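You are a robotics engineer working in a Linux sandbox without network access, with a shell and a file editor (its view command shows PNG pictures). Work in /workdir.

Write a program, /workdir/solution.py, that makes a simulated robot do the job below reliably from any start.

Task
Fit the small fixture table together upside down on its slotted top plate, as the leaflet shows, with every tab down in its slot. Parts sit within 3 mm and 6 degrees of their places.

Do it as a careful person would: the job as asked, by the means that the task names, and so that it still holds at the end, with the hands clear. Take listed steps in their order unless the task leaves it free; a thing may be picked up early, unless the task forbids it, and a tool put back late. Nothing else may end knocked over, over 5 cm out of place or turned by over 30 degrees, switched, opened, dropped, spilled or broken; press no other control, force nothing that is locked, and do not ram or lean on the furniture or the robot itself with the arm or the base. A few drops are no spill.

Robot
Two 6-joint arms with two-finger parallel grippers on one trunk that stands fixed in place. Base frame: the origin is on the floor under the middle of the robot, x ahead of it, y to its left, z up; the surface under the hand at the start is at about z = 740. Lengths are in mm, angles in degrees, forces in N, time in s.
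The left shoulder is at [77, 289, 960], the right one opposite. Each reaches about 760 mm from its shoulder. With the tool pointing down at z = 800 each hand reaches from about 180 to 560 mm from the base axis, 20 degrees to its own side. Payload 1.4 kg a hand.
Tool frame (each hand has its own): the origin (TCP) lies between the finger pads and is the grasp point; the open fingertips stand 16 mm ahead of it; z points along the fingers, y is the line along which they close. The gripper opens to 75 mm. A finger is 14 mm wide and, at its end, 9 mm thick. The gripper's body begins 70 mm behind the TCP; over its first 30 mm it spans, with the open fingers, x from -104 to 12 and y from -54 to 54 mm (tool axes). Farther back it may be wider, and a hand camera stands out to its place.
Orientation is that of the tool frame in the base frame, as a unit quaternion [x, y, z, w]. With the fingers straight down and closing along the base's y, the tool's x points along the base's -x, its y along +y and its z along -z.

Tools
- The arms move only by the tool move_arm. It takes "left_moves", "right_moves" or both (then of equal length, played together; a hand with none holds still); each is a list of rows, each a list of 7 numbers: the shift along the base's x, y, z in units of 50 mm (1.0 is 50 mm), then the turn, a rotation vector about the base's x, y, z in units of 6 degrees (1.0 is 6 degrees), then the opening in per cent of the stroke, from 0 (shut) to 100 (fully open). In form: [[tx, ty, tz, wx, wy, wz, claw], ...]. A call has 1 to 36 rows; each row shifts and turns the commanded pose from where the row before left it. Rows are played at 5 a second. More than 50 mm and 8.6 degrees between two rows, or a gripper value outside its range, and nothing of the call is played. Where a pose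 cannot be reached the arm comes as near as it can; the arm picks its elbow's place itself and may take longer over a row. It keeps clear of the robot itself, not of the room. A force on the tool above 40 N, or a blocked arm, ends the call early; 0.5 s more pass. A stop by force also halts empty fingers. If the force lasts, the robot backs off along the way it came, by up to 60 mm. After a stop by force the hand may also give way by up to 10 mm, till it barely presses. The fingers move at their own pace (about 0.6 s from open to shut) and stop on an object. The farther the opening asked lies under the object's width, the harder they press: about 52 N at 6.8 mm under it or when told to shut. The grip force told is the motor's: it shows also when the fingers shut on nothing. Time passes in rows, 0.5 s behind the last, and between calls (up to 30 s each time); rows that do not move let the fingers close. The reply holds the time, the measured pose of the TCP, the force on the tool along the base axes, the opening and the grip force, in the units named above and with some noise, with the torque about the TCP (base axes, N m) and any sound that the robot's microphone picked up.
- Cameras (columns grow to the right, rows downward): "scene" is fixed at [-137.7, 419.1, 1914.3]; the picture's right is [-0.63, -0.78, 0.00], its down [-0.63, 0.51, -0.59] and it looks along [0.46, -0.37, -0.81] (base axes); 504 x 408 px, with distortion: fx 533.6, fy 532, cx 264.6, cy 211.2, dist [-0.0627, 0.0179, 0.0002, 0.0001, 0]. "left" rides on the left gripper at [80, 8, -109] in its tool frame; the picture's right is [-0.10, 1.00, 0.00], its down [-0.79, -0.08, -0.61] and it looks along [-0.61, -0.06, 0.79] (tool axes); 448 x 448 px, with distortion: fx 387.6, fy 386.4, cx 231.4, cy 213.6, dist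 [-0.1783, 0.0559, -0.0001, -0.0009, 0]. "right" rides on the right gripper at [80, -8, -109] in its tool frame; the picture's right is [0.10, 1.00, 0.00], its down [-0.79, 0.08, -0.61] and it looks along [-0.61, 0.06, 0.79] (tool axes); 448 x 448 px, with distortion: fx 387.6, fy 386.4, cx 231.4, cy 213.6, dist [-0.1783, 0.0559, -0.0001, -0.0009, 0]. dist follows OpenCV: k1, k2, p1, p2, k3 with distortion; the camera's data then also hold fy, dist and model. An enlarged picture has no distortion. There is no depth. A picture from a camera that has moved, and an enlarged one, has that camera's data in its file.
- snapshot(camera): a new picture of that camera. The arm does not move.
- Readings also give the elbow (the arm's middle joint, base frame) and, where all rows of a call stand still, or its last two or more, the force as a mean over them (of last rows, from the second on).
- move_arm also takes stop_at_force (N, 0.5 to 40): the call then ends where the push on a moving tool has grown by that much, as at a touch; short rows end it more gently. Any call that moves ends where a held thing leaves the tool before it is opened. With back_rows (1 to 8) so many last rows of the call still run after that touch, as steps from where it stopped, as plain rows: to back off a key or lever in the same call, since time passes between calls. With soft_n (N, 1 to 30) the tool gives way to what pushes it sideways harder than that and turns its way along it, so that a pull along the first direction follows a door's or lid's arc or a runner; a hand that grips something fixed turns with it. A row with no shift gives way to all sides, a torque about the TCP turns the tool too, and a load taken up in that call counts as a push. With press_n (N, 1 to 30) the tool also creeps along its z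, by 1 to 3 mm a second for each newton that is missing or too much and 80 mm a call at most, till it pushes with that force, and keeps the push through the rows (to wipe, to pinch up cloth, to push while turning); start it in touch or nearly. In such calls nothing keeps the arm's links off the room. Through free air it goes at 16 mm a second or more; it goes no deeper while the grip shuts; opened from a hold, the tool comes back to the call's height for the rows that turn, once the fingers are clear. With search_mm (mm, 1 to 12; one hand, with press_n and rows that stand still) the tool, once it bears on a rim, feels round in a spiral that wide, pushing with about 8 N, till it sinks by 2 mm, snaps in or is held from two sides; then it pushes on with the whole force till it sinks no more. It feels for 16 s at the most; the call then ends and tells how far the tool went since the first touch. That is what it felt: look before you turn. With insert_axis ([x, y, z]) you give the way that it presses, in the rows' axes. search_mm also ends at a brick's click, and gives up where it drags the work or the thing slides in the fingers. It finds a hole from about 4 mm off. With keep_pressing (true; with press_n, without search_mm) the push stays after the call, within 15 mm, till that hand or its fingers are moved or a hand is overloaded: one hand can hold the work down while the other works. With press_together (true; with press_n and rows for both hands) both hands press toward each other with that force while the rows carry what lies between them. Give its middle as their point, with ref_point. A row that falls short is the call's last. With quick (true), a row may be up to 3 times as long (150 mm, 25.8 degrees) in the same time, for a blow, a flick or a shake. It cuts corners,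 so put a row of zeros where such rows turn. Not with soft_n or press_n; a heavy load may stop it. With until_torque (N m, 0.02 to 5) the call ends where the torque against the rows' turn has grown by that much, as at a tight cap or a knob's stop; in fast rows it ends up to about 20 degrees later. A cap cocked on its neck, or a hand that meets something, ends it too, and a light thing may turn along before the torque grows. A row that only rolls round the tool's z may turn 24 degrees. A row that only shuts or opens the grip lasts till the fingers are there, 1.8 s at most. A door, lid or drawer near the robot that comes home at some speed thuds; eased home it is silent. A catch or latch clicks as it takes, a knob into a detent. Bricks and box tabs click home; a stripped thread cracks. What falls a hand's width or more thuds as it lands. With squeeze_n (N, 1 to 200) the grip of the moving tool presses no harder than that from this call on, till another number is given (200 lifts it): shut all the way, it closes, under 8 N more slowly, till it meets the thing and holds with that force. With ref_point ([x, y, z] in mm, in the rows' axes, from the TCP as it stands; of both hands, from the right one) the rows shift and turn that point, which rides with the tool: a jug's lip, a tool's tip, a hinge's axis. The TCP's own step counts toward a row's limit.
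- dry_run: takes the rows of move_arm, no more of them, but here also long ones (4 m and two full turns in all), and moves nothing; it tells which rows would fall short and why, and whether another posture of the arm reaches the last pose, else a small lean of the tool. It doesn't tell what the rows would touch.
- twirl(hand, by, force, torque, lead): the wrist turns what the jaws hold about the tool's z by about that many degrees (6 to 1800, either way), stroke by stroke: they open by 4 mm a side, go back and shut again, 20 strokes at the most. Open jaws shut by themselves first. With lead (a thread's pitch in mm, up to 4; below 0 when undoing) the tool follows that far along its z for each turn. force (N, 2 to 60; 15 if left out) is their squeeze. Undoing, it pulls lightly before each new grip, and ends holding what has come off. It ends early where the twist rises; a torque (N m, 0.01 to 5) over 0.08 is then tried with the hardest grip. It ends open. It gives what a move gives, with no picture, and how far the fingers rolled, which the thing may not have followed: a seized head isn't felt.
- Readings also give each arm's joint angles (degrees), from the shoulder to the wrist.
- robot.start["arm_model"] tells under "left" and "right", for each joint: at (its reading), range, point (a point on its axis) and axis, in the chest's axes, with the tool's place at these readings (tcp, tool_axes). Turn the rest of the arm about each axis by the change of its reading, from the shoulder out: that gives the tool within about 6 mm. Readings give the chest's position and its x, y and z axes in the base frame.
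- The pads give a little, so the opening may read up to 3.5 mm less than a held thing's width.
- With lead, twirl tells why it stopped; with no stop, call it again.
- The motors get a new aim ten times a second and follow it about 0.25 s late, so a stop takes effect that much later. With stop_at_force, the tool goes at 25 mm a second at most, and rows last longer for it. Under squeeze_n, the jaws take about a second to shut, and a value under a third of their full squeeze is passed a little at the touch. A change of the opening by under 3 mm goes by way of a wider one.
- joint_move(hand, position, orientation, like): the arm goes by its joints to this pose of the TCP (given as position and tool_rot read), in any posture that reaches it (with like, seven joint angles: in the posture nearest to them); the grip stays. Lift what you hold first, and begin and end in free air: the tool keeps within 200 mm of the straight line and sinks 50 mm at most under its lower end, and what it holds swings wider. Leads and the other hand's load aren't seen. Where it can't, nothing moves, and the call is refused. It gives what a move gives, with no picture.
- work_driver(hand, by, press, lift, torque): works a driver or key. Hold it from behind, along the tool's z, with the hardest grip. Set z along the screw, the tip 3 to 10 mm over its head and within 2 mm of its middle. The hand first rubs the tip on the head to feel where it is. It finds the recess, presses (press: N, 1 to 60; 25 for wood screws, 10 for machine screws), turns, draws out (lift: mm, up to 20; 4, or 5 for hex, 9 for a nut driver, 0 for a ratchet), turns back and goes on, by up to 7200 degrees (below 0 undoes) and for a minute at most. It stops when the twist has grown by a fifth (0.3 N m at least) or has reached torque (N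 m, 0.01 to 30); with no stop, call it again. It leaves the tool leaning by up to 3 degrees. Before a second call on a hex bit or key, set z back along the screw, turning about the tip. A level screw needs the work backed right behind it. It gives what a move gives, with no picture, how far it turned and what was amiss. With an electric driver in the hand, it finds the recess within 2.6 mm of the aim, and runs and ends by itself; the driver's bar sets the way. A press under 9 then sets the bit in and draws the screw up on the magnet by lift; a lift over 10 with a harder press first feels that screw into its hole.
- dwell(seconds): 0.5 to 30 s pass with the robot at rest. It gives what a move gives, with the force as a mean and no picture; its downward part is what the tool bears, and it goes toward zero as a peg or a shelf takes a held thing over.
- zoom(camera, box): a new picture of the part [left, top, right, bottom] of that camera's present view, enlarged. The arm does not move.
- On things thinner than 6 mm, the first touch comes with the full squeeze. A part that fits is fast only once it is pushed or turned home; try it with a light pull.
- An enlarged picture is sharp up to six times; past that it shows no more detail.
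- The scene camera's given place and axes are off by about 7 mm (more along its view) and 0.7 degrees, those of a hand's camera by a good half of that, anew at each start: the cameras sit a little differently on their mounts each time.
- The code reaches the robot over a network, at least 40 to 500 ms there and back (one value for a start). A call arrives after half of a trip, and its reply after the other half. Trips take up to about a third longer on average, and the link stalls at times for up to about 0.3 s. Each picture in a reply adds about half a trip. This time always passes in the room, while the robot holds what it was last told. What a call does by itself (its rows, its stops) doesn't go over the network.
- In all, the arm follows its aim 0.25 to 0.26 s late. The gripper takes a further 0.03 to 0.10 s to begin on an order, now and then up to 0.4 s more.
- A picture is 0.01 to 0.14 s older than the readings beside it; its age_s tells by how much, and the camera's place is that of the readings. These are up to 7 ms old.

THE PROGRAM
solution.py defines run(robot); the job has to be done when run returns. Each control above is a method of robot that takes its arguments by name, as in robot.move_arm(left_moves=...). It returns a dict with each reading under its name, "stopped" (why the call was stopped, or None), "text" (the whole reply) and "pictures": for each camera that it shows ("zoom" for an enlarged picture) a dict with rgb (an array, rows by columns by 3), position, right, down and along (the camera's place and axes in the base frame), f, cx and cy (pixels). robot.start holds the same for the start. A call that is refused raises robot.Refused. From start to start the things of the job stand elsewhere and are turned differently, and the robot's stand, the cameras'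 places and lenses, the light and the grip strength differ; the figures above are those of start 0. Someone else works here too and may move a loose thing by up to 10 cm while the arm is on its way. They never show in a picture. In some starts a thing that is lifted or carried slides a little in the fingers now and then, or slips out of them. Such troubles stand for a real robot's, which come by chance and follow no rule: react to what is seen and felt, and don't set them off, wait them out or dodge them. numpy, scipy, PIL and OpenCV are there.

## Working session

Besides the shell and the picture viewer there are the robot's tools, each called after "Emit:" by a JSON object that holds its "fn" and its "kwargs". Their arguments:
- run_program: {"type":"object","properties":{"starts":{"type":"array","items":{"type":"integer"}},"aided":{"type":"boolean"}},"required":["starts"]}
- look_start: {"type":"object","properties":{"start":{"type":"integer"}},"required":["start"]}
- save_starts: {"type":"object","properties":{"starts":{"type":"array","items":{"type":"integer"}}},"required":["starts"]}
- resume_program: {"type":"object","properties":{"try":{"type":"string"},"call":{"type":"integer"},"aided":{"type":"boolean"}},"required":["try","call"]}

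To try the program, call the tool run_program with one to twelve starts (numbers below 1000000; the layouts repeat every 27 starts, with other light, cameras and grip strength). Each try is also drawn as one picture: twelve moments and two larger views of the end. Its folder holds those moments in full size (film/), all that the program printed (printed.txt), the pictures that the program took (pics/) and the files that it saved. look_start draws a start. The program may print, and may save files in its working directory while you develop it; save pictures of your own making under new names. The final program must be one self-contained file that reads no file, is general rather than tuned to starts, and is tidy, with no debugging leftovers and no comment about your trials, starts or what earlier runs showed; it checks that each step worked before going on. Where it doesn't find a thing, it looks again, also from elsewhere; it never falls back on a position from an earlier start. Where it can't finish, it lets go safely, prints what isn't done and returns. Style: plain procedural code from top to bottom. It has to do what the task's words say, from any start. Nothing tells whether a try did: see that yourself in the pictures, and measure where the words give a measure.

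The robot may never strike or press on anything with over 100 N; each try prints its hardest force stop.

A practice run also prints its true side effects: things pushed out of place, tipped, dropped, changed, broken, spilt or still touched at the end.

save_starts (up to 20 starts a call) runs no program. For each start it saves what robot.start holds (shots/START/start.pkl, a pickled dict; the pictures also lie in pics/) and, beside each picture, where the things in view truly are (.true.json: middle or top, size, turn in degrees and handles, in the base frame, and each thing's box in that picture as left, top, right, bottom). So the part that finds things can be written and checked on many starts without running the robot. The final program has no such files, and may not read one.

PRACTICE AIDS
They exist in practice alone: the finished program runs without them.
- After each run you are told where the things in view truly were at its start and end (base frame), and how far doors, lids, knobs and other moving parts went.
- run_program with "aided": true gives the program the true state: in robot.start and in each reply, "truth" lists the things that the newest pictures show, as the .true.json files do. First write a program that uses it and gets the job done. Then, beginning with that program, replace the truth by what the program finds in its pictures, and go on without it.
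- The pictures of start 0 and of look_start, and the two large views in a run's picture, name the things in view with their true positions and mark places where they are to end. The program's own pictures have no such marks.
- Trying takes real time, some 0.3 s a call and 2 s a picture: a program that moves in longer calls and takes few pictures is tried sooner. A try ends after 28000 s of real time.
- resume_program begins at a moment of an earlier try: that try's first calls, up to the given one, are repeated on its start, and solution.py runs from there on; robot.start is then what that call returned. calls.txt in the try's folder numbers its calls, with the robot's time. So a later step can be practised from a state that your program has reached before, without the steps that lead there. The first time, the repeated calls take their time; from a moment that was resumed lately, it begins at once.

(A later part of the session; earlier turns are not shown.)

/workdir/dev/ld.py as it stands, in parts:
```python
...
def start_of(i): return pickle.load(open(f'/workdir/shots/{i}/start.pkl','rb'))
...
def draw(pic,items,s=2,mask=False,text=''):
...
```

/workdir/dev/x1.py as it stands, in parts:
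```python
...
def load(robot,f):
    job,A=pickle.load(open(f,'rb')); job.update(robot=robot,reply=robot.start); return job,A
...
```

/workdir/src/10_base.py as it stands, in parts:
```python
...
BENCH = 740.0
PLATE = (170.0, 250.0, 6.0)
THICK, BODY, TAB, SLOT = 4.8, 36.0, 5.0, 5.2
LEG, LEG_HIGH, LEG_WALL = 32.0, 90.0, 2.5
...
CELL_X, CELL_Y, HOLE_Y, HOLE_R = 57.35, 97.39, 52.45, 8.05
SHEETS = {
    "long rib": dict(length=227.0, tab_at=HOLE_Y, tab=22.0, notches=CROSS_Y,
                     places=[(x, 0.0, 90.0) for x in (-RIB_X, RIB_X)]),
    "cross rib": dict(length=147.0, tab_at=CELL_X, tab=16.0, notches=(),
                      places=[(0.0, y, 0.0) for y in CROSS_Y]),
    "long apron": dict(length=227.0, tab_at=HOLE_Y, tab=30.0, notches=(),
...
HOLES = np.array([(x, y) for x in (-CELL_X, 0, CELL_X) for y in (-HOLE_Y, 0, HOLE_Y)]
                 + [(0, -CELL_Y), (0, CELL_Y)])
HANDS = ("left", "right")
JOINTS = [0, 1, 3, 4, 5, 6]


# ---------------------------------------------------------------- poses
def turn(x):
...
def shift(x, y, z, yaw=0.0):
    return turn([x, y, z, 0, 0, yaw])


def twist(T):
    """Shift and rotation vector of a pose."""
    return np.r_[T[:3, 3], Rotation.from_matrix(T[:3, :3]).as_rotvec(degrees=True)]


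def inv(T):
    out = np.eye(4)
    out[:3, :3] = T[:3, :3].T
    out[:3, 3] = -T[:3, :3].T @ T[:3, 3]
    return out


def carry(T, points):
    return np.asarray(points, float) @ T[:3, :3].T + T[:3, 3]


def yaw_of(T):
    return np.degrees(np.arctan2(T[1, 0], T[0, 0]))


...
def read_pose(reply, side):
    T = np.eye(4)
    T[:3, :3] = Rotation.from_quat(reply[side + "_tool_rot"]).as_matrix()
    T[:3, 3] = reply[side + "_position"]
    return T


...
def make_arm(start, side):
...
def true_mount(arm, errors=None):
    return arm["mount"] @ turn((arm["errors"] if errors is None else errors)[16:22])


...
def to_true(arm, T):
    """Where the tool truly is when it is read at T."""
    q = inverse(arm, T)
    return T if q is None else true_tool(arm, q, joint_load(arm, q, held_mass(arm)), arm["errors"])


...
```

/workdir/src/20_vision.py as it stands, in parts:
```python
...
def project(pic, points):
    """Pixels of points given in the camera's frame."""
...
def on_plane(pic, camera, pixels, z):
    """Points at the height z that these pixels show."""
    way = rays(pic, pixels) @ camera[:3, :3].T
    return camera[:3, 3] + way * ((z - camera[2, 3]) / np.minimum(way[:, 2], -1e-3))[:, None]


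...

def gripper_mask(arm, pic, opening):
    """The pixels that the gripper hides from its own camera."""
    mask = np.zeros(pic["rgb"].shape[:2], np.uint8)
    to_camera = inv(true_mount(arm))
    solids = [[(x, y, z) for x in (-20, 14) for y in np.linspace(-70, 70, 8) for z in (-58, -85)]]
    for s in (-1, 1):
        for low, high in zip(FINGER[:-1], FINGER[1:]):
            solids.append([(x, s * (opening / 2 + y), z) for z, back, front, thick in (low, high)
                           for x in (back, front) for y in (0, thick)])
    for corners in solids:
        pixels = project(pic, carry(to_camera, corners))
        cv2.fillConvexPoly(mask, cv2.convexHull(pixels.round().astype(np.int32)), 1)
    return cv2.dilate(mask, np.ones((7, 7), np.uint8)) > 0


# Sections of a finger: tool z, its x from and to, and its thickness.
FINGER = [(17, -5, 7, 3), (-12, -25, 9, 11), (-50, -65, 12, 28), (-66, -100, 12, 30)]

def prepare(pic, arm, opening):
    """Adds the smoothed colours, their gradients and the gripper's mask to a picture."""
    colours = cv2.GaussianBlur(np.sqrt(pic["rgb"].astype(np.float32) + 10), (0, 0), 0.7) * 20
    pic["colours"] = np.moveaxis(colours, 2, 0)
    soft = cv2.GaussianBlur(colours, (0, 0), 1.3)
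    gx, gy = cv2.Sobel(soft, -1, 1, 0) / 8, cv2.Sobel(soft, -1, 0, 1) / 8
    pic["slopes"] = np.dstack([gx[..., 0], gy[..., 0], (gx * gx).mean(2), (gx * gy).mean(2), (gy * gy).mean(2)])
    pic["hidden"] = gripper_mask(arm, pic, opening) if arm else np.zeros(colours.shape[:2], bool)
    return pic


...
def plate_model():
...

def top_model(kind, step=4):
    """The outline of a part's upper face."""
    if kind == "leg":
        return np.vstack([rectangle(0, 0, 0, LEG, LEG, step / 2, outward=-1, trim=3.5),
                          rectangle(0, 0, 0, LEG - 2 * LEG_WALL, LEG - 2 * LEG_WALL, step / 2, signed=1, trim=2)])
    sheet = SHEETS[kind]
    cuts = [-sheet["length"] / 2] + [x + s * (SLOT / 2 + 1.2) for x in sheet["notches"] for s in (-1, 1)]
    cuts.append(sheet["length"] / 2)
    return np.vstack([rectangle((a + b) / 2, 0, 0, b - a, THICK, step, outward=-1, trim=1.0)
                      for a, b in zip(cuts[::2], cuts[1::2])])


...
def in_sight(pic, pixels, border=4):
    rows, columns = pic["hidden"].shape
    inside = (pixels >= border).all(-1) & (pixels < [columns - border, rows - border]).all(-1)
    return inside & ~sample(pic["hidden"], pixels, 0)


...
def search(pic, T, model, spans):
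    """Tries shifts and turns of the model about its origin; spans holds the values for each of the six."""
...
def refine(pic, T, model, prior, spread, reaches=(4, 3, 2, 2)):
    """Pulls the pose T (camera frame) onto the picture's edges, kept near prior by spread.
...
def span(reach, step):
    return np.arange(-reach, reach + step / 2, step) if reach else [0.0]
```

```bash
cd /workdir && mkdir -p old && cp -r src old/src1 && cp dev/x1.py old/ && python3 - <<'E'
s=open('src/10_base.py').read()
s=s.replace("THICK, BODY, TAB, SLOT = 4.8, 36.0, 5.0, 5.2","THICK, BODY, TAB, SLOT = 4.8, 35.5, 5.5, 5.2\nRACK_TOP = BENCH + 47.0")
open('src/10_base.py','w').write(s)
E
cat > src/25_find.py <<'E'


# ---------------------------------------------------------------- finding things
def lay_flat(pic, z, step, channel):
    """One colour of a picture laid on the level z (rows along y), what of it is seen, and its first corner."""
    camera = pic["camera"]
    spots = on_plane(pic, camera, np.mgrid[0:449:16, 0:449:16].reshape(2, -1).T, z)
    spots = spots[np.linalg.norm(spots - camera[:3, 3], axis=1) < 600]
    low, high = spots.min(0)[:2], spots.max(0)[:2]
    y, x = np.mgrid[low[1]:high[1]:step, low[0]:high[0]:step]
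    pixels = project(pic, carry(inv(camera), np.dstack([x, y, np.full_like(x, z)])))
    values = cv2.remap(pic["colours"][channel], pixels.astype(np.float32), None, cv2.INTER_LINEAR)
    return values, in_sight(pic, pixels), low


def band_pass(image, seen, fine, coarse):
    weight = seen.astype(np.float32)
    near, far = (cv2.GaussianBlur(image * weight, (0, 0), s) / (cv2.GaussianBlur(weight, (0, 0), s) + 1e-3)
                 for s in (fine, coarse))
    return (near - far) * weight


def plate_pattern(yaw, step, size):
    """The plate seen from above: 1 on the steel, 0 in its openings and around it."""
    y, x = (np.mgrid[:3 * size, :3 * size] - (3 * size - 1) / 2) * step / 3
    c, s = np.cos(np.radians(yaw)), np.sin(np.radians(yaw))
    x, y = np.abs(c * x + s * y), np.abs(c * y - s * x)
    steel = (x < PLATE[0] / 2) & (y < PLATE[1] / 2)
    for a, b in HOLES[(HOLES >= 0).all(1)]:
        steel &= np.hypot(x - a, y - b) > HOLE_R
    for sheet in SHEETS.values():
        for a, b, turned in sheet["places"]:
            along, across = (y, x - a) if turned else (x, y - b)
            steel &= (np.abs(along - sheet["tab_at"]) > sheet["tab"] / 2) | (np.abs(across) > SLOT / 2)
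    return cv2.resize(steel.astype(np.float32), (size, size), interpolation=cv2.INTER_AREA)


def find_plate(pic):
    """The plate's pose in the camera's frame, or None."""
    step, size = 2.5, 131
    red, seen, low = lay_flat(pic, BENCH + PLATE[2], step, 0)
    marks = np.pad(np.tanh(band_pass(red, seen, 1, 4) / 12), size // 2)
    pattern, guesses = band_pass(plate_pattern(0, step, size), np.ones((size, size)), 1.3, 4), []
    for yaw, scale in itertools.product(range(0, 180, 4), (0.94, 1, 1.06)):
        turned = cv2.warpAffine(pattern, cv2.getRotationMatrix2D((size // 2, size // 2), -yaw, scale), (size, size))
        _, score, _, at = cv2.minMaxLoc(cv2.matchTemplate(marks, turned, cv2.TM_CCORR))
        guesses.append((score / scale, yaw, scale, at))
    for _, yaw, scale, at in sorted(guesses, reverse=True)[:6]:
        T = inv(pic["camera"]) @ shift(*(low + step * np.array(at)), BENCH + PLATE[2], yaw)
        T[:3, 3] /= scale
        T = search(pic, T, PLATE_MODEL[::2], [span(3, 1.5), span(3, 1.5), span(8, 8), span(4, 4), span(4, 4), span(2, 2)])
        T, share, count, _ = refine(pic, T, PLATE_MODEL, T, [20, 20, 20, 5, 5, 5], (6, 5, 4, 3, 2, 2))
        if share > 0.7 and count > 130:
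            return T
    return None
E
python3 - <<'E'
s=open('/workdir/src/20_vision.py').read()
s=s.replace('''def top_model(kind''','''PLATE_MODEL = plate_model()


def top_model(kind''')
a=s.index('def gripper_mask'); b=s.index('def prepare')
s=s[:a]+'''def gripper_mask(arm, pic, opening):
    """The pixels that the gripper hides from its own camera."""
    mask = np.zeros(pic["rgb"].shape[:2], np.uint8)
    to_camera = inv(true_mount(arm))
    solids = [[(x, y, z) for x in (-20, 8) for y in np.linspace(-1, 1, 8) * max(54, opening / 2 + 30) for z in (-61, -85)]]
    for s in (-1, 1):
        for low, high in zip(FINGER[:-1], FINGER[1:]):
            solids.append([(x, s * (opening / 2 + y), z) for z, back, front, thick in (low, high)
                           for x in (back, front) for y in (0, thick)])
    for corners in solids:
        pixels = project(pic, carry(to_camera, corners))
        cv2.fillConvexPoly(mask, cv2.convexHull(pixels.round().astype(np.int32)), 1)
    return cv2.dilate(mask, np.ones((9, 9), np.uint8)) > 0


'''+s[b:]
open('/workdir/src/20_vision.py','w').write(s)
s=open('/workdir/src/10_base.py').read()
s=s.replace('''JOINTS = [0, 1, 3, 4, 5, 6]
''','''JOINTS = [0, 1, 3, 4, 5, 6]
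# Sections of a finger: tool z, its x from and to, and its thickness.
FINGER = np.array([(-62, -103, 7, 29), (-45, -80, 7, 24), (-25, -52, 6, 15), (-10, -35, 6, 9), (0, -24, 6, 7), (16, -7, 6, 3)])
''')
open('/workdir/src/10_base.py','w').write(s)
E
cat > /tmp/t.py <<'E'
exec(open('/workdir/dev/ld.py').read())
L=pickle.load(open('dev/layouts.pkl','rb')); ims=[]; t0=time.time()
for i in range(27):
    s=start_of(i); out=[]
    for h in HANDS:
        a=make_arm(s,h); p=prepare(s['pictures'][h],a,75); p['camera']=to_true(a,read_pose(s,h))@a['mount']
        T=find_plate(p)
        if T is None: out.append('none')
        else: e=twist(p['camera']@T); out.append('%s'%np.r_[e[:3]-[*L[i]['P'],746],(yaw_of(p['camera']@T)+90)%180-90].round())
        if h=='left': ims.append(cv2.resize(draw(p,[] if T is None else [(project(p,carry(T,PLATE_MODEL[:,:3])),(0,255,255))],1,True,str(i)),None,fx=.55,fy=.55,interpolation=cv2.INTER_AREA))
    print(i,*out,end='; ')
print(time.time()-t0); sheet(ims,7)
E
python3 /tmp/t.py
```

```text
0 [-26.  26. -32.  -2.] none; 1 none none; 2 [  5.  -1. -11.   1.] none; 3 [-22.   0.  -6.   1.] none; 4 [-13.   8. -12.  -1.] none; 5 [-24.  34. -12.   2.] none; 6 [-11. -17.   2.  -2.] none; 7 [-14. -13.  -3.  -3.] none; 8 [-13.   4. -14.   0.] none; 9 [-20.   6. -17.   0.] none; 10 [-13.  28. -16.   1.] [-18.  -8. -21.   4.]; 11 [ -9. -20.   6.  -2.] none; 12 [-10.  -2.  -7.   2.] none; 13 [-27.  20. -27.   4.] none; 14 none none; 15 [-7.  2. -3.  3.] none; 16 [-14.   5.  -6.  -0.] none; 17 [-20.  -4. -19.  -3.] none; 18 none none; 19 [-17.  12. -17.   2.] [-13.   3. -10.   2.]; 20 [ 5. -7. -1.  4.] none; 21 [-21. -12.  -9.  -7.] none; 22 [-24.  -7.  -7.  -3.] none; 23 [-10.  -4.  -9.   0.] none; 24 [-6.  6. -6.  1.] none; 25 [-11.  -3.  -5.  -0.] none; 26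 [-1. 10. -6. -0.] none; 93.54511332511902
```

View /workdir/view/a.png

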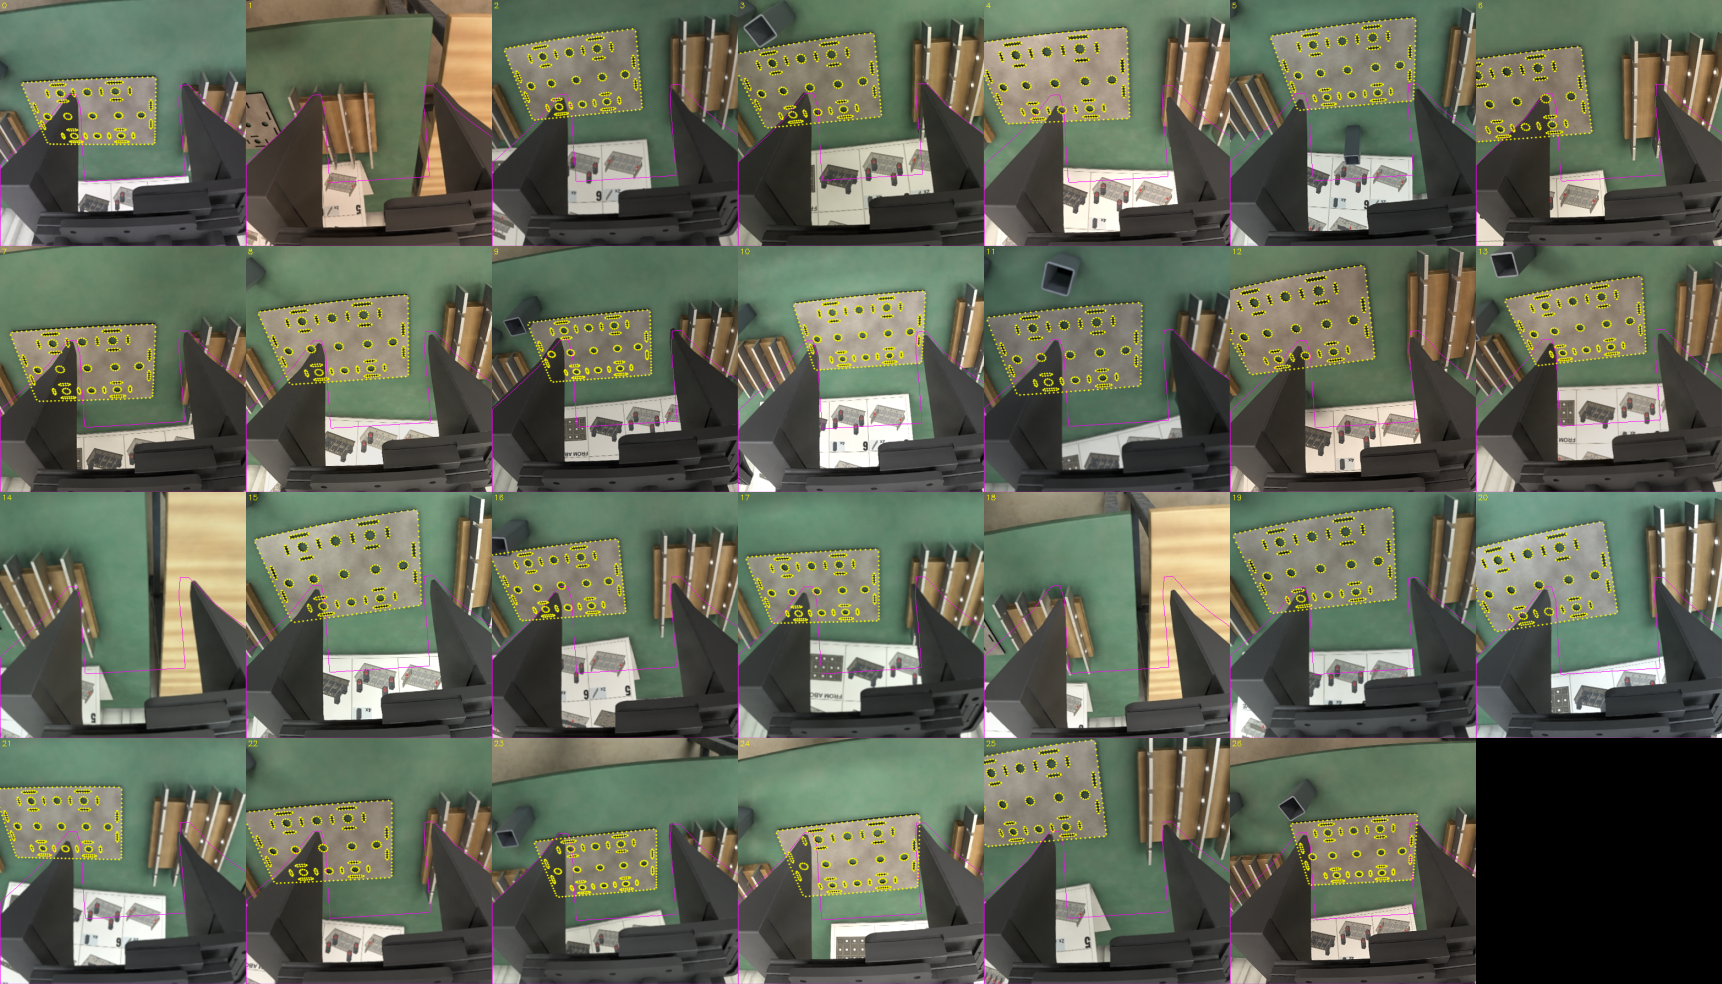

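```bash
cd /workdir && ls && wc -l src/* dev/*.py && cat src/10_base.py
```

```text
dev
old
pics
runs
shots
solution.py
src
start0
view
  186 src/10_base.py
  205 src/20_vision.py
   55 src/25_find.py
   71 src/30_motion.py
   25 dev/ld.py
   55 dev/lib.py
   12 dev/mont.py
   10 dev/montage.py
   60 dev/platefit.py
   15 dev/sweep_test.py
   89 dev/x1.py
   42 dev/xbase.py
   47 dev/xkin.py
  872 total
import itertools

import cv2
import numpy as np
from scipy.ndimage import gaussian_filter1d, map_coordinates
from scipy.optimize import least_squares
from scipy.spatial.transform import Rotation

# ---------------------------------------------------------------- the kit (mm)
# Plate frame: origin in the middle of its upper face, y along its long side.
# Sheet frame: origin in the middle of the upper edge, x along the sheet, z up.
# Leg frame: origin in the middle of the upper rim.
BENCH = 740.0
PLATE = (170.0, 250.0, 6.0)
THICK, BODY, TAB, SLOT = 4.8, 35.5, 5.5, 5.2
RACK_TOP = BENCH + 47.0
LEG, LEG_HIGH, LEG_WALL = 32.0, 90.0, 2.5
RIB_X, APRON_X, END_Y = 38.65, 76.06, 116.11
CROSS_Y = (-78.67, -26.22, 26.22, 78.67)
CELL_X, CELL_Y, HOLE_Y, HOLE_R = 57.35, 97.39, 52.45, 8.05
SHEETS = {
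    "long rib": dict(length=227.0, tab_at=HOLE_Y, tab=22.0, notches=CROSS_Y,
                     places=[(x, 0.0, 90.0) for x in (-RIB_X, RIB_X)]),
    "cross rib": dict(length=147.0, tab_at=CELL_X, tab=16.0, notches=(),
                      places=[(0.0, y, 0.0) for y in CROSS_Y]),
    "long apron": dict(length=227.0, tab_at=HOLE_Y, tab=30.0, notches=(),
                       places=[(x, 0.0, 90.0) for x in (-APRON_X, APRON_X)]),
    "short apron": dict(length=157.0, tab_at=24.05, tab=24.0, notches=(),
                        places=[(0.0, y, 0.0) for y in (-END_Y, END_Y)]),
}
HOLES = np.array([(x, y) for x in (-CELL_X, 0, CELL_X) for y in (-HOLE_Y, 0, HOLE_Y)]
                 + [(0, -CELL_Y), (0, CELL_Y)])
HANDS = ("left", "right")
JOINTS = [0, 1, 3, 4, 5, 6]
# Sections of a finger: tool z, its x from and to, and its thickness.
FINGER = np.array([(-62, -103, 7, 29), (-45, -80, 7, 24), (-25, -52, 6, 15), (-10, -35, 6, 9), (0, -24, 6, 7), (16, -7, 6, 3)])


# ---------------------------------------------------------------- poses
def turn(x):
    """Pose from a shift (mm) and a rotation vector (degrees)."""
    T = np.eye(4)
    T[:3, :3] = cv2.Rodrigues(np.radians(np.array(x[3:6], float)))[0]
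    T[:3, 3] = x[:3]
    return T


def shift(x, y, z, yaw=0.0):
    return turn([x, y, z, 0, 0, yaw])


def twist(T):
    """Shift and rotation vector of a pose."""
    return np.r_[T[:3, 3], Rotation.from_matrix(T[:3, :3]).as_rotvec(degrees=True)]


def inv(T):
    out = np.eye(4)
    out[:3, :3] = T[:3, :3].T
    out[:3, 3] = -T[:3, :3].T @ T[:3, 3]
    return out


def carry(T, points):
    return np.asarray(points, float) @ T[:3, :3].T + T[:3, 3]


def yaw_of(T):
    return np.degrees(np.arctan2(T[1, 0], T[0, 0]))


def frame(axes, origin):
    T = np.eye(4)
    u, _, vt = np.linalg.svd(np.column_stack(axes))
    T[:3, :3] = u @ vt
    T[:3, 3] = origin
    return T


def tool_pose(x, y, z, yaw=0.0, tilt=0.0):
    """Fingers down, leaning by tilt towards the heading yaw; they close across it."""
    return shift(x, y, z, yaw) @ turn([0, 0, 0, 0, 180 - tilt, 0])


def read_pose(reply, side):
    T = np.eye(4)
    T[:3, :3] = Rotation.from_quat(reply[side + "_tool_rot"]).as_matrix()
    T[:3, 3] = reply[side + "_position"]
    return T


def camera_pose(pic):
    return frame([pic["right"], pic["down"], pic["along"]], pic["position"])


# ---------------------------------------------------------------- arm model
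def make_arm(start, side):
    model, chest = start["arm_model"][side], np.array(start["chest position"])
    axes = np.array(model["axis"])[JOINTS]
    pose = read_pose(start, side)
    return dict(side=side, at=np.array(model["at"])[JOINTS], range=np.array(model["range"])[JOINTS],
                points=np.array(model["point"])[JOINTS] + chest,
                axes=axes / np.linalg.norm(axes, axis=1)[:, None],
                home=frame(model["tool_axes"], model["tcp"] + chest),
                mount=inv(pose) @ camera_pose(start["pictures"][side]),
                aim=pose, claw=100.0, errors=np.zeros(len(ERROR_SPREAD)), drift=np.eye(4), sights=[], held=None)


def forward(arm, q):
    """Tool pose, and a point and the axis of each joint, at the joint angles q."""
    M, points, axes = np.eye(4), [], []
    for p, w, angle in zip(arm["points"], arm["axes"], np.radians(q - arm["at"])):
        points.append(M[:3, :3] @ p + M[:3, 3])
        axes.append(M[:3, :3] @ w)
        E = np.eye(4)
        E[:3, :3] = cv2.Rodrigues(w * angle)[0]
        E[:3, 3] = p - E[:3, :3] @ p
        M = M @ E
    return M @ arm["home"], np.array(points), np.array(axes)


def inverse(arm, T):
    """Joint angles for a tool pose with the elbow up, or None."""
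    wrist = carry(T, [-44, 0, -200]) - arm["points"][0]
    heading, sign = np.degrees(np.arctan2(wrist[1], wrist[0])), arm["axes"][0][2]
    roll = (heading - yaw_of(T)) % 360 - 180
    q = np.array([sign * heading, 45, 65, 65, 90, sign * np.clip(roll, -115, 115)])
    for _ in range(25):
        F, points, axes = forward(arm, q)
        miss = np.r_[T[:3, 3] - F[:3, 3], 200 * cv2.Rodrigues(T[:3, :3] @ F[:3, :3].T)[0][:, 0]]
        if np.abs(miss).max() < 0.02:
            return q
        J = np.vstack([np.cross(axes, F[:3, 3] - points).T, 200 * axes.T])
        step = np.degrees(np.linalg.solve(J.T @ J + 25 * np.eye(6), J.T @ miss))
        q = q + step * min(1, 20 / np.abs(step).max())
        q[2] = max(q[2], 15)
    return None


# Unknown errors of an arm: joint zeros, give of the joints under load, place of the arm's base,
# seat of the camera. The numbers are how large each is expected to be (degrees and mm).
ERROR_SPREAD = np.r_[[2.5] * 6, [1.5] * 4, 5, 5, 3, 0.5, 0.5, 0.5, 2.5, 2.5, 2.5, 0.3, 0.3, 0.3]


def joint_load(arm, q, mass):
    T, points, axes = forward(arm, q)
    levers = [np.cross(carry(T, c) - points, [0, 0, -1]) for c in ([-44, 0, -120], [0, 0, 10])]
    return ((levers[0] + mass * levers[1]) * axes).sum(1)[1:5] / 400


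def true_tool(arm, q, load, errors):
    give = np.r_[0, (errors[6:10] + [0.5, 2, 2, 0.5]) * load, 0]
    base = shift(*arm["points"][0])
    return base @ turn(errors[10:16]) @ inv(base) @ forward(arm, q + errors[:6] + give)[0]


def true_mount(arm, errors=None):
    return arm["mount"] @ turn((arm["errors"] if errors is None else errors)[16:22])


def held_mass(arm):
    return arm["held"]["mass"] if arm["held"] else 0.0


def to_true(arm, T):
    """Where the tool truly is when it is read at T."""
    q = inverse(arm, T)
    return T if q is None else true_tool(arm, q, joint_load(arm, q, held_mass(arm)), arm["errors"])


def to_read(arm, T):
    """What the arm has to read for the tool to be truly at T."""
    guess = T
    for _ in range(3):
        guess = guess @ inv(to_true(arm, guess)) @ T
    return guess


def slack(arm, T):
    """Degrees that the tightest joint has left at the true pose T; negative out of reach."""
    q = inverse(arm, T)
    if q is None:
        return -99.0
    q = 2 * q - (q + arm["errors"][:6])
    low = np.maximum(arm["range"][:, 0], [-180, -180, 20, -180, -180, -180])
    return min((q - low).min(), (arm["range"][:, 1] - q).min())
```

```bash
cd /workdir && cat src/20_vision.py src/25_find.py
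```

```text
# ---------------------------------------------------------------- pictures
def project(pic, points):
    """Pixels of points given in the camera's frame."""
    depth = np.maximum(points[..., 2], 1.0)
    x, y = np.clip(points[..., 0] / depth, -1.3, 1.3), np.clip(points[..., 1] / depth, -1.3, 1.3)
    k1, k2, p1, p2, k3 = pic.get("dist", np.zeros(5))
    r2 = x * x + y * y
    gain = 1 + r2 * (k1 + r2 * (k2 + r2 * k3))
    u = x * gain + 2 * p1 * x * y + p2 * (r2 + 2 * x * x)
    v = y * gain + 2 * p2 * x * y + p1 * (r2 + 2 * y * y)
    return np.stack([pic["f"] * u + pic["cx"], pic.get("fy", pic["f"]) * v + pic["cy"]], -1)


def rays(pic, pixels):
    """Directions, in the camera's frame, in which these pixels look."""
    K = np.array([[pic["f"], 0, pic["cx"]], [0, pic.get("fy", pic["f"]), pic["cy"]], [0, 0, 1]])
    flat = cv2.undistortPoints(np.array(pixels, float).reshape(-1, 1, 2), K, np.array(pic.get("dist", np.zeros(5))))
    return np.c_[flat[:, 0], np.ones(len(flat))]


def on_plane(pic, camera, pixels, z):
    """Points at the height z that these pixels show."""
    way = rays(pic, pixels) @ camera[:3, :3].T
    return camera[:3, 3] + way * ((z - camera[2, 3]) / np.minimum(way[:, 2], -1e-3))[:, None]


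def sample(image, pixels, order=1):
    return map_coordinates(image, [pixels[..., 1], pixels[..., 0]], order=order, mode="nearest")


def gripper_mask(arm, pic, opening):
    """The pixels that the gripper hides from its own camera."""
    mask = np.zeros(pic["rgb"].shape[:2], np.uint8)
    to_camera = inv(true_mount(arm))
    solids = [[(x, y, z) for x in (-20, 8) for y in np.linspace(-1, 1, 8) * max(54, opening / 2 + 30) for z in (-61, -85)]]
    for s in (-1, 1):
        for low, high in zip(FINGER[:-1], FINGER[1:]):
            solids.append([(x, s * (opening / 2 + y), z) for z, back, front, thick in (low, high)
                           for x in (back, front) for y in (0, thick)])
    for corners in solids:
        pixels = project(pic, carry(to_camera, corners))
        cv2.fillConvexPoly(mask, cv2.convexHull(pixels.round().astype(np.int32)), 1)
    return cv2.dilate(mask, np.ones((9, 9), np.uint8)) > 0


def prepare(pic, arm, opening):
    """Adds the smoothed colours, their gradients and the gripper's mask to a picture."""
    colours = cv2.GaussianBlur(np.sqrt(pic["rgb"].astype(np.float32) + 10), (0, 0), 0.7) * 20
    pic["colours"] = np.moveaxis(colours, 2, 0)
    soft = cv2.GaussianBlur(colours, (0, 0), 1.3)
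    gx, gy = cv2.Sobel(soft, -1, 1, 0) / 8, cv2.Sobel(soft, -1, 0, 1) / 8
    pic["slopes"] = np.dstack([gx[..., 0], gy[..., 0], (gx * gx).mean(2), (gx * gy).mean(2), (gy * gy).mean(2)])
    pic["hidden"] = gripper_mask(arm, pic, opening) if arm else np.zeros(colours.shape[:2], bool)
    return pic


# ---------------------------------------------------------------- edge models
# An edge model has a row for each point on an edge: the point, the edge's direction, the way
# across it, and 1 where the picture is known to get brighter that way (else 0).
def line(a, b, across, step, signed=0):
    a, b = np.array(a, float), np.array(b, float)
    length = np.linalg.norm(b - a)
    count = max(2, int(round(length / step)))
    share = (np.arange(count) + 0.5) / count
    return np.c_[a + share[:, None] * (b - a), np.tile(np.r_[(b - a) / length, across, signed], (count, 1))]


def rectangle(x, y, z, long_x, long_y, step, outward=1, signed=0, trim=0.8):
    a, b, rows = long_x / 2, long_y / 2, []
    for s in (-1, 1):
        rows.append(line((x + s * a, y - b + trim, z), (x + s * a, y + b - trim, z), (s * outward, 0, 0), step, signed))
        rows.append(line((x - a + trim, y + s * b, z), (x + a - trim, y + s * b, z), (0, s * outward, 0), step, signed))
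    return np.vstack(rows)


def moved(T, model):
    return np.c_[carry(T, model[:, :3]), model[:, 3:6] @ T[:3, :3].T, model[:, 6:9] @ T[:3, :3].T, model[:, 9]]


def plate_model():
    rows = [rectangle(0, 0, 0, *PLATE[:2], 9, outward=-1, signed=1)]
    for sheet in SHEETS.values():
        for x, y, yaw in sheet["places"]:
            for s in (-1, 1):
                slot = rectangle(s * sheet["tab_at"], 0, 0, sheet["tab"] + 0.4, SLOT, 5, signed=1, trim=1.2)
                rows.append(moved(shift(x, y, 0, yaw), slot))
    for x, y in HOLES:
        for angle in np.arange(12) * np.pi / 6:
            c, s = np.cos(angle), np.sin(angle)
            rows.append([[x + HOLE_R * c, y + HOLE_R * s, 0, -s, c, 0, c, s, 0, 1]])
    return np.vstack(rows)


PLATE_MODEL = plate_model()


def top_model(kind, step=4):
    """The outline of a part's upper face."""
    if kind == "leg":
        return np.vstack([rectangle(0, 0, 0, LEG, LEG, step / 2, outward=-1, trim=3.5),
                          rectangle(0, 0, 0, LEG - 2 * LEG_WALL, LEG - 2 * LEG_WALL, step / 2, signed=1, trim=2)])
    sheet = SHEETS[kind]
    cuts = [-sheet["length"] / 2] + [x + s * (SLOT / 2 + 1.2) for x in sheet["notches"] for s in (-1, 1)]
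    cuts.append(sheet["length"] / 2)
    return np.vstack([rectangle((a + b) / 2, 0, 0, b - a, THICK, step, outward=-1, trim=1.0)
                      for a, b in zip(cuts[::2], cuts[1::2])])


def box_of(kind, T):
    """A part as a box: the pose of its middle and its half sizes."""
    size = (LEG, LEG, LEG_HIGH) if kind == "leg" else (SHEETS[kind]["length"], THICK, BODY)
    return T @ shift(0, 0, -size[2] / 2), np.array(size) / 2


def unblocked(points, eye, boxes, margin=1.2):
    """Which points the eye sees past these boxes."""
    free = np.ones(len(points), bool)
    for T, half in boxes:
        a, b = carry(inv(T), points), carry(inv(T), eye)
        with np.errstate(divide="ignore", invalid="ignore"):
            t = (np.array([-1, 1])[:, None, None] * (half + margin) - a) / (b - a)
        free &= np.maximum(t.min(0).max(1), 0) > np.minimum(t.max(0).min(1), 1)
    return free


def in_sight(pic, pixels, border=4):
    rows, columns = pic["hidden"].shape
    inside = (pixels >= border).all(-1) & (pixels < [columns - border, rows - border]).all(-1)
    return inside & ~sample(pic["hidden"], pixels, 0)


def edge_pixels(pic, T, model):
    """Pixels of a model at the pose T (camera frame), the normals there, and how the pixels follow the pose."""
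    points = model[:, :3]
    pixels = project(pic, carry(T, points))
    along = project(pic, carry(T, points + 0.1 * model[:, 3:6])) - pixels
    normal = along[:, ::-1] * [1, -1] / (np.linalg.norm(along, axis=1)[:, None] + 1e-9)
    across = project(pic, carry(T, points + 0.1 * model[:, 6:9])) - pixels
    normal *= np.where((across * normal).sum(1) < 0, -1, 1)[:, None]
    follow = np.stack([project(pic, carry(T @ turn(0.01 * e), points)) - pixels for e in np.eye(6)], 2) / 0.01
    return pixels, normal, follow


def search(pic, T, model, spans):
    """Tries shifts and turns of the model about its origin; spans holds the values for each of the six."""
    pixels, normal, follow = edge_pixels(pic, T, model)
    tries = np.array(list(itertools.product(*spans)), np.float32)
    nx, ny = normal.T.astype(np.float32)
    rows, columns = pic["hidden"].shape
    slopes = np.where(pic["hidden"][..., None], 0, pic["slopes"])
    slopes[[0, -1]] = slopes[:, [0, -1]] = 0
    scores = []
    for chunk in np.array_split(tries, len(tries) // 500 + 1):
        u = np.clip(pixels[:, 0] + chunk @ follow[:, 0].T + 0.5, 0, columns - 1).astype(int)
        v = np.clip(pixels[:, 1] + chunk @ follow[:, 1].T + 0.5, 0, rows - 1).astype(int)
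        g = slopes[v, u]
        either = np.sqrt(np.maximum(g[..., 2] * nx * nx + 2 * g[..., 3] * nx * ny + g[..., 4] * ny * ny, 0))
        sideways = np.sqrt(np.maximum(g[..., 2] + g[..., 4] - either ** 2, 0))
        strength = np.where(model[:, 9] > 0, g[..., 0] * nx + g[..., 1] * ny, either)
        scores.append(np.sqrt(np.clip(strength - sideways, 0, 16)).sum(1))
    return T @ turn(tries[np.concatenate(scores).argmax()])


def find_edges(pic, pixels, normal, signed, reach):
    """How far along each normal the nearest clear edge lies, and whether there is one."""
    steps = np.arange(-reach - 1, reach + 1.01, 0.5)
    spots = pixels[:, None] + steps[None, :, None] * normal[:, None]
    along = normal[:, None, ::-1] * [1, -1]
    profile = np.array([sample(c, spots - along) + sample(c, spots + along) for c in pic["colours"]]) / 2
    slope = 2 * gaussian_filter1d(profile, 1.0, axis=2, order=1, mode="nearest")
    strength = np.where(signed[:, None] > 0, slope[0], np.sqrt((slope ** 2).mean(0)))
    peaks = (strength[:, 1:-1] >= strength[:, :-2]) & (strength[:, 1:-1] > strength[:, 2:]) & (strength[:, 1:-1] > 2.5)
    merit = peaks * np.sqrt(np.abs(strength[:, 1:-1])) * np.exp(-(steps[1:-1] / reach) ** 2)
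    k, i = merit.argmax(1) + 1, np.arange(len(pixels))
    a, b, c = strength[i, k - 1], strength[i, k], strength[i, k + 1]
    return steps[k] + 0.25 * (a - c) / np.minimum(a - 2 * b + c, -1e-6), merit.max(1) > 0


def refine(pic, T, model, prior, spread, reaches=(4, 3, 2, 2)):
    """Pulls the pose T (camera frame) onto the picture's edges, kept near prior by spread.

    Returns the pose, the share of the model's visible points that lie on an edge, their number,
    and how uncertain each of the pose's six numbers is left."""
    weights = np.diag(1 / np.array(spread, float) ** 2)
    for reach in reaches:
        pixels, normal, follow = edge_pixels(pic, T, model)
        seen = in_sight(pic, pixels)
        if seen.sum() < 4:
            return prior, 0.0, 0, np.array(spread, float)
        miss, found = find_edges(pic, pixels[seen], normal[seen], model[seen, 9], reach)
        J = np.einsum("ij,ijk->ik", normal[seen], follow[seen])
        x, back = np.zeros(6), twist(inv(T) @ prior)
        for scale in (reach / 2, reach / 4, 0.5, 0.5):
            w = found / (1 + ((miss - J @ x) / scale) ** 2) / 0.8 ** 2
            H = J.T @ (w[:, None] * J) + weights
            x = np.linalg.solve(H, J.T @ (w * miss) + weights @ back)
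        T = T @ turn(x)
    good = found & (np.abs(miss - J @ x) < 1.0)
    return T, good.mean(), int(good.sum()), np.sqrt(np.diag(np.linalg.inv(H)))


def span(reach, step):
    return np.arange(-reach, reach + step / 2, step) if reach else [0.0]


# ---------------------------------------------------------------- finding things
def lay_flat(pic, z, step, channel):
    """One colour of a picture laid on the level z (rows along y), what of it is seen, and its first corner."""
    camera = pic["camera"]
    spots = on_plane(pic, camera, np.mgrid[0:449:16, 0:449:16].reshape(2, -1).T, z)
    spots = spots[np.linalg.norm(spots - camera[:3, 3], axis=1) < 600]
    low, high = spots.min(0)[:2], spots.max(0)[:2]
    y, x = np.mgrid[low[1]:high[1]:step, low[0]:high[0]:step]
    pixels = project(pic, carry(inv(camera), np.dstack([x, y, np.full_like(x, z)])))
    values = cv2.remap(pic["colours"][channel], pixels.astype(np.float32), None, cv2.INTER_LINEAR)
    return values, in_sight(pic, pixels), low


def band_pass(image, seen, fine, coarse):
    weight = seen.astype(np.float32)
    near, far = (cv2.GaussianBlur(image * weight, (0, 0), s) / (cv2.GaussianBlur(weight, (0, 0), s) + 1e-3)
                 for s in (fine, coarse))
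    return (near - far) * weight


def plate_pattern(yaw, step, size):
    """The plate seen from above: 1 on the steel, 0 in its openings and around it."""
    y, x = (np.mgrid[:3 * size, :3 * size] - (3 * size - 1) / 2) * step / 3
    c, s = np.cos(np.radians(yaw)), np.sin(np.radians(yaw))
    x, y = np.abs(c * x + s * y), np.abs(c * y - s * x)
    steel = (x < PLATE[0] / 2) & (y < PLATE[1] / 2)
    for a, b in HOLES[(HOLES >= 0).all(1)]:
        steel &= np.hypot(x - a, y - b) > HOLE_R
    for sheet in SHEETS.values():
        for a, b, turned in sheet["places"]:
            along, across = (y, x - a) if turned else (x, y - b)
            steel &= (np.abs(along - sheet["tab_at"]) > sheet["tab"] / 2) | (np.abs(across) > SLOT / 2)
    return cv2.resize(steel.astype(np.float32), (size, size), interpolation=cv2.INTER_AREA)


def find_plate(pic):
    """The plate's pose in the camera's frame, or None."""
    step, size = 2.5, 131
    red, seen, low = lay_flat(pic, BENCH + PLATE[2], step, 0)
    marks = np.pad(np.tanh(band_pass(red, seen, 1, 4) / 12), size // 2)
    pattern, guesses = band_pass(plate_pattern(0, step, size), np.ones((size, size)), 1.3, 4), []
    for yaw, scale in itertools.product(range(0, 180, 4), (0.94, 1, 1.06)):
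        turned = cv2.warpAffine(pattern, cv2.getRotationMatrix2D((size // 2, size // 2), -yaw, scale), (size, size))
        _, score, _, at = cv2.minMaxLoc(cv2.matchTemplate(marks, turned, cv2.TM_CCORR))
        guesses.append((score / scale, yaw, scale, at))
    for _, yaw, scale, at in sorted(guesses, reverse=True)[:6]:
        T = inv(pic["camera"]) @ shift(*(low + step * np.array(at)), BENCH + PLATE[2], yaw)
        T[:3, 3] /= scale
        T = search(pic, T, PLATE_MODEL[::2], [span(3, 1.5), span(3, 1.5), span(8, 8), span(4, 4), span(4, 4), span(2, 2)])
        T, share, count, _ = refine(pic, T, PLATE_MODEL, T, [20, 20, 20, 5, 5, 5], (6, 5, 4, 3, 2, 2))
        if share > 0.7 and count > 130:
            return T
    return None
```

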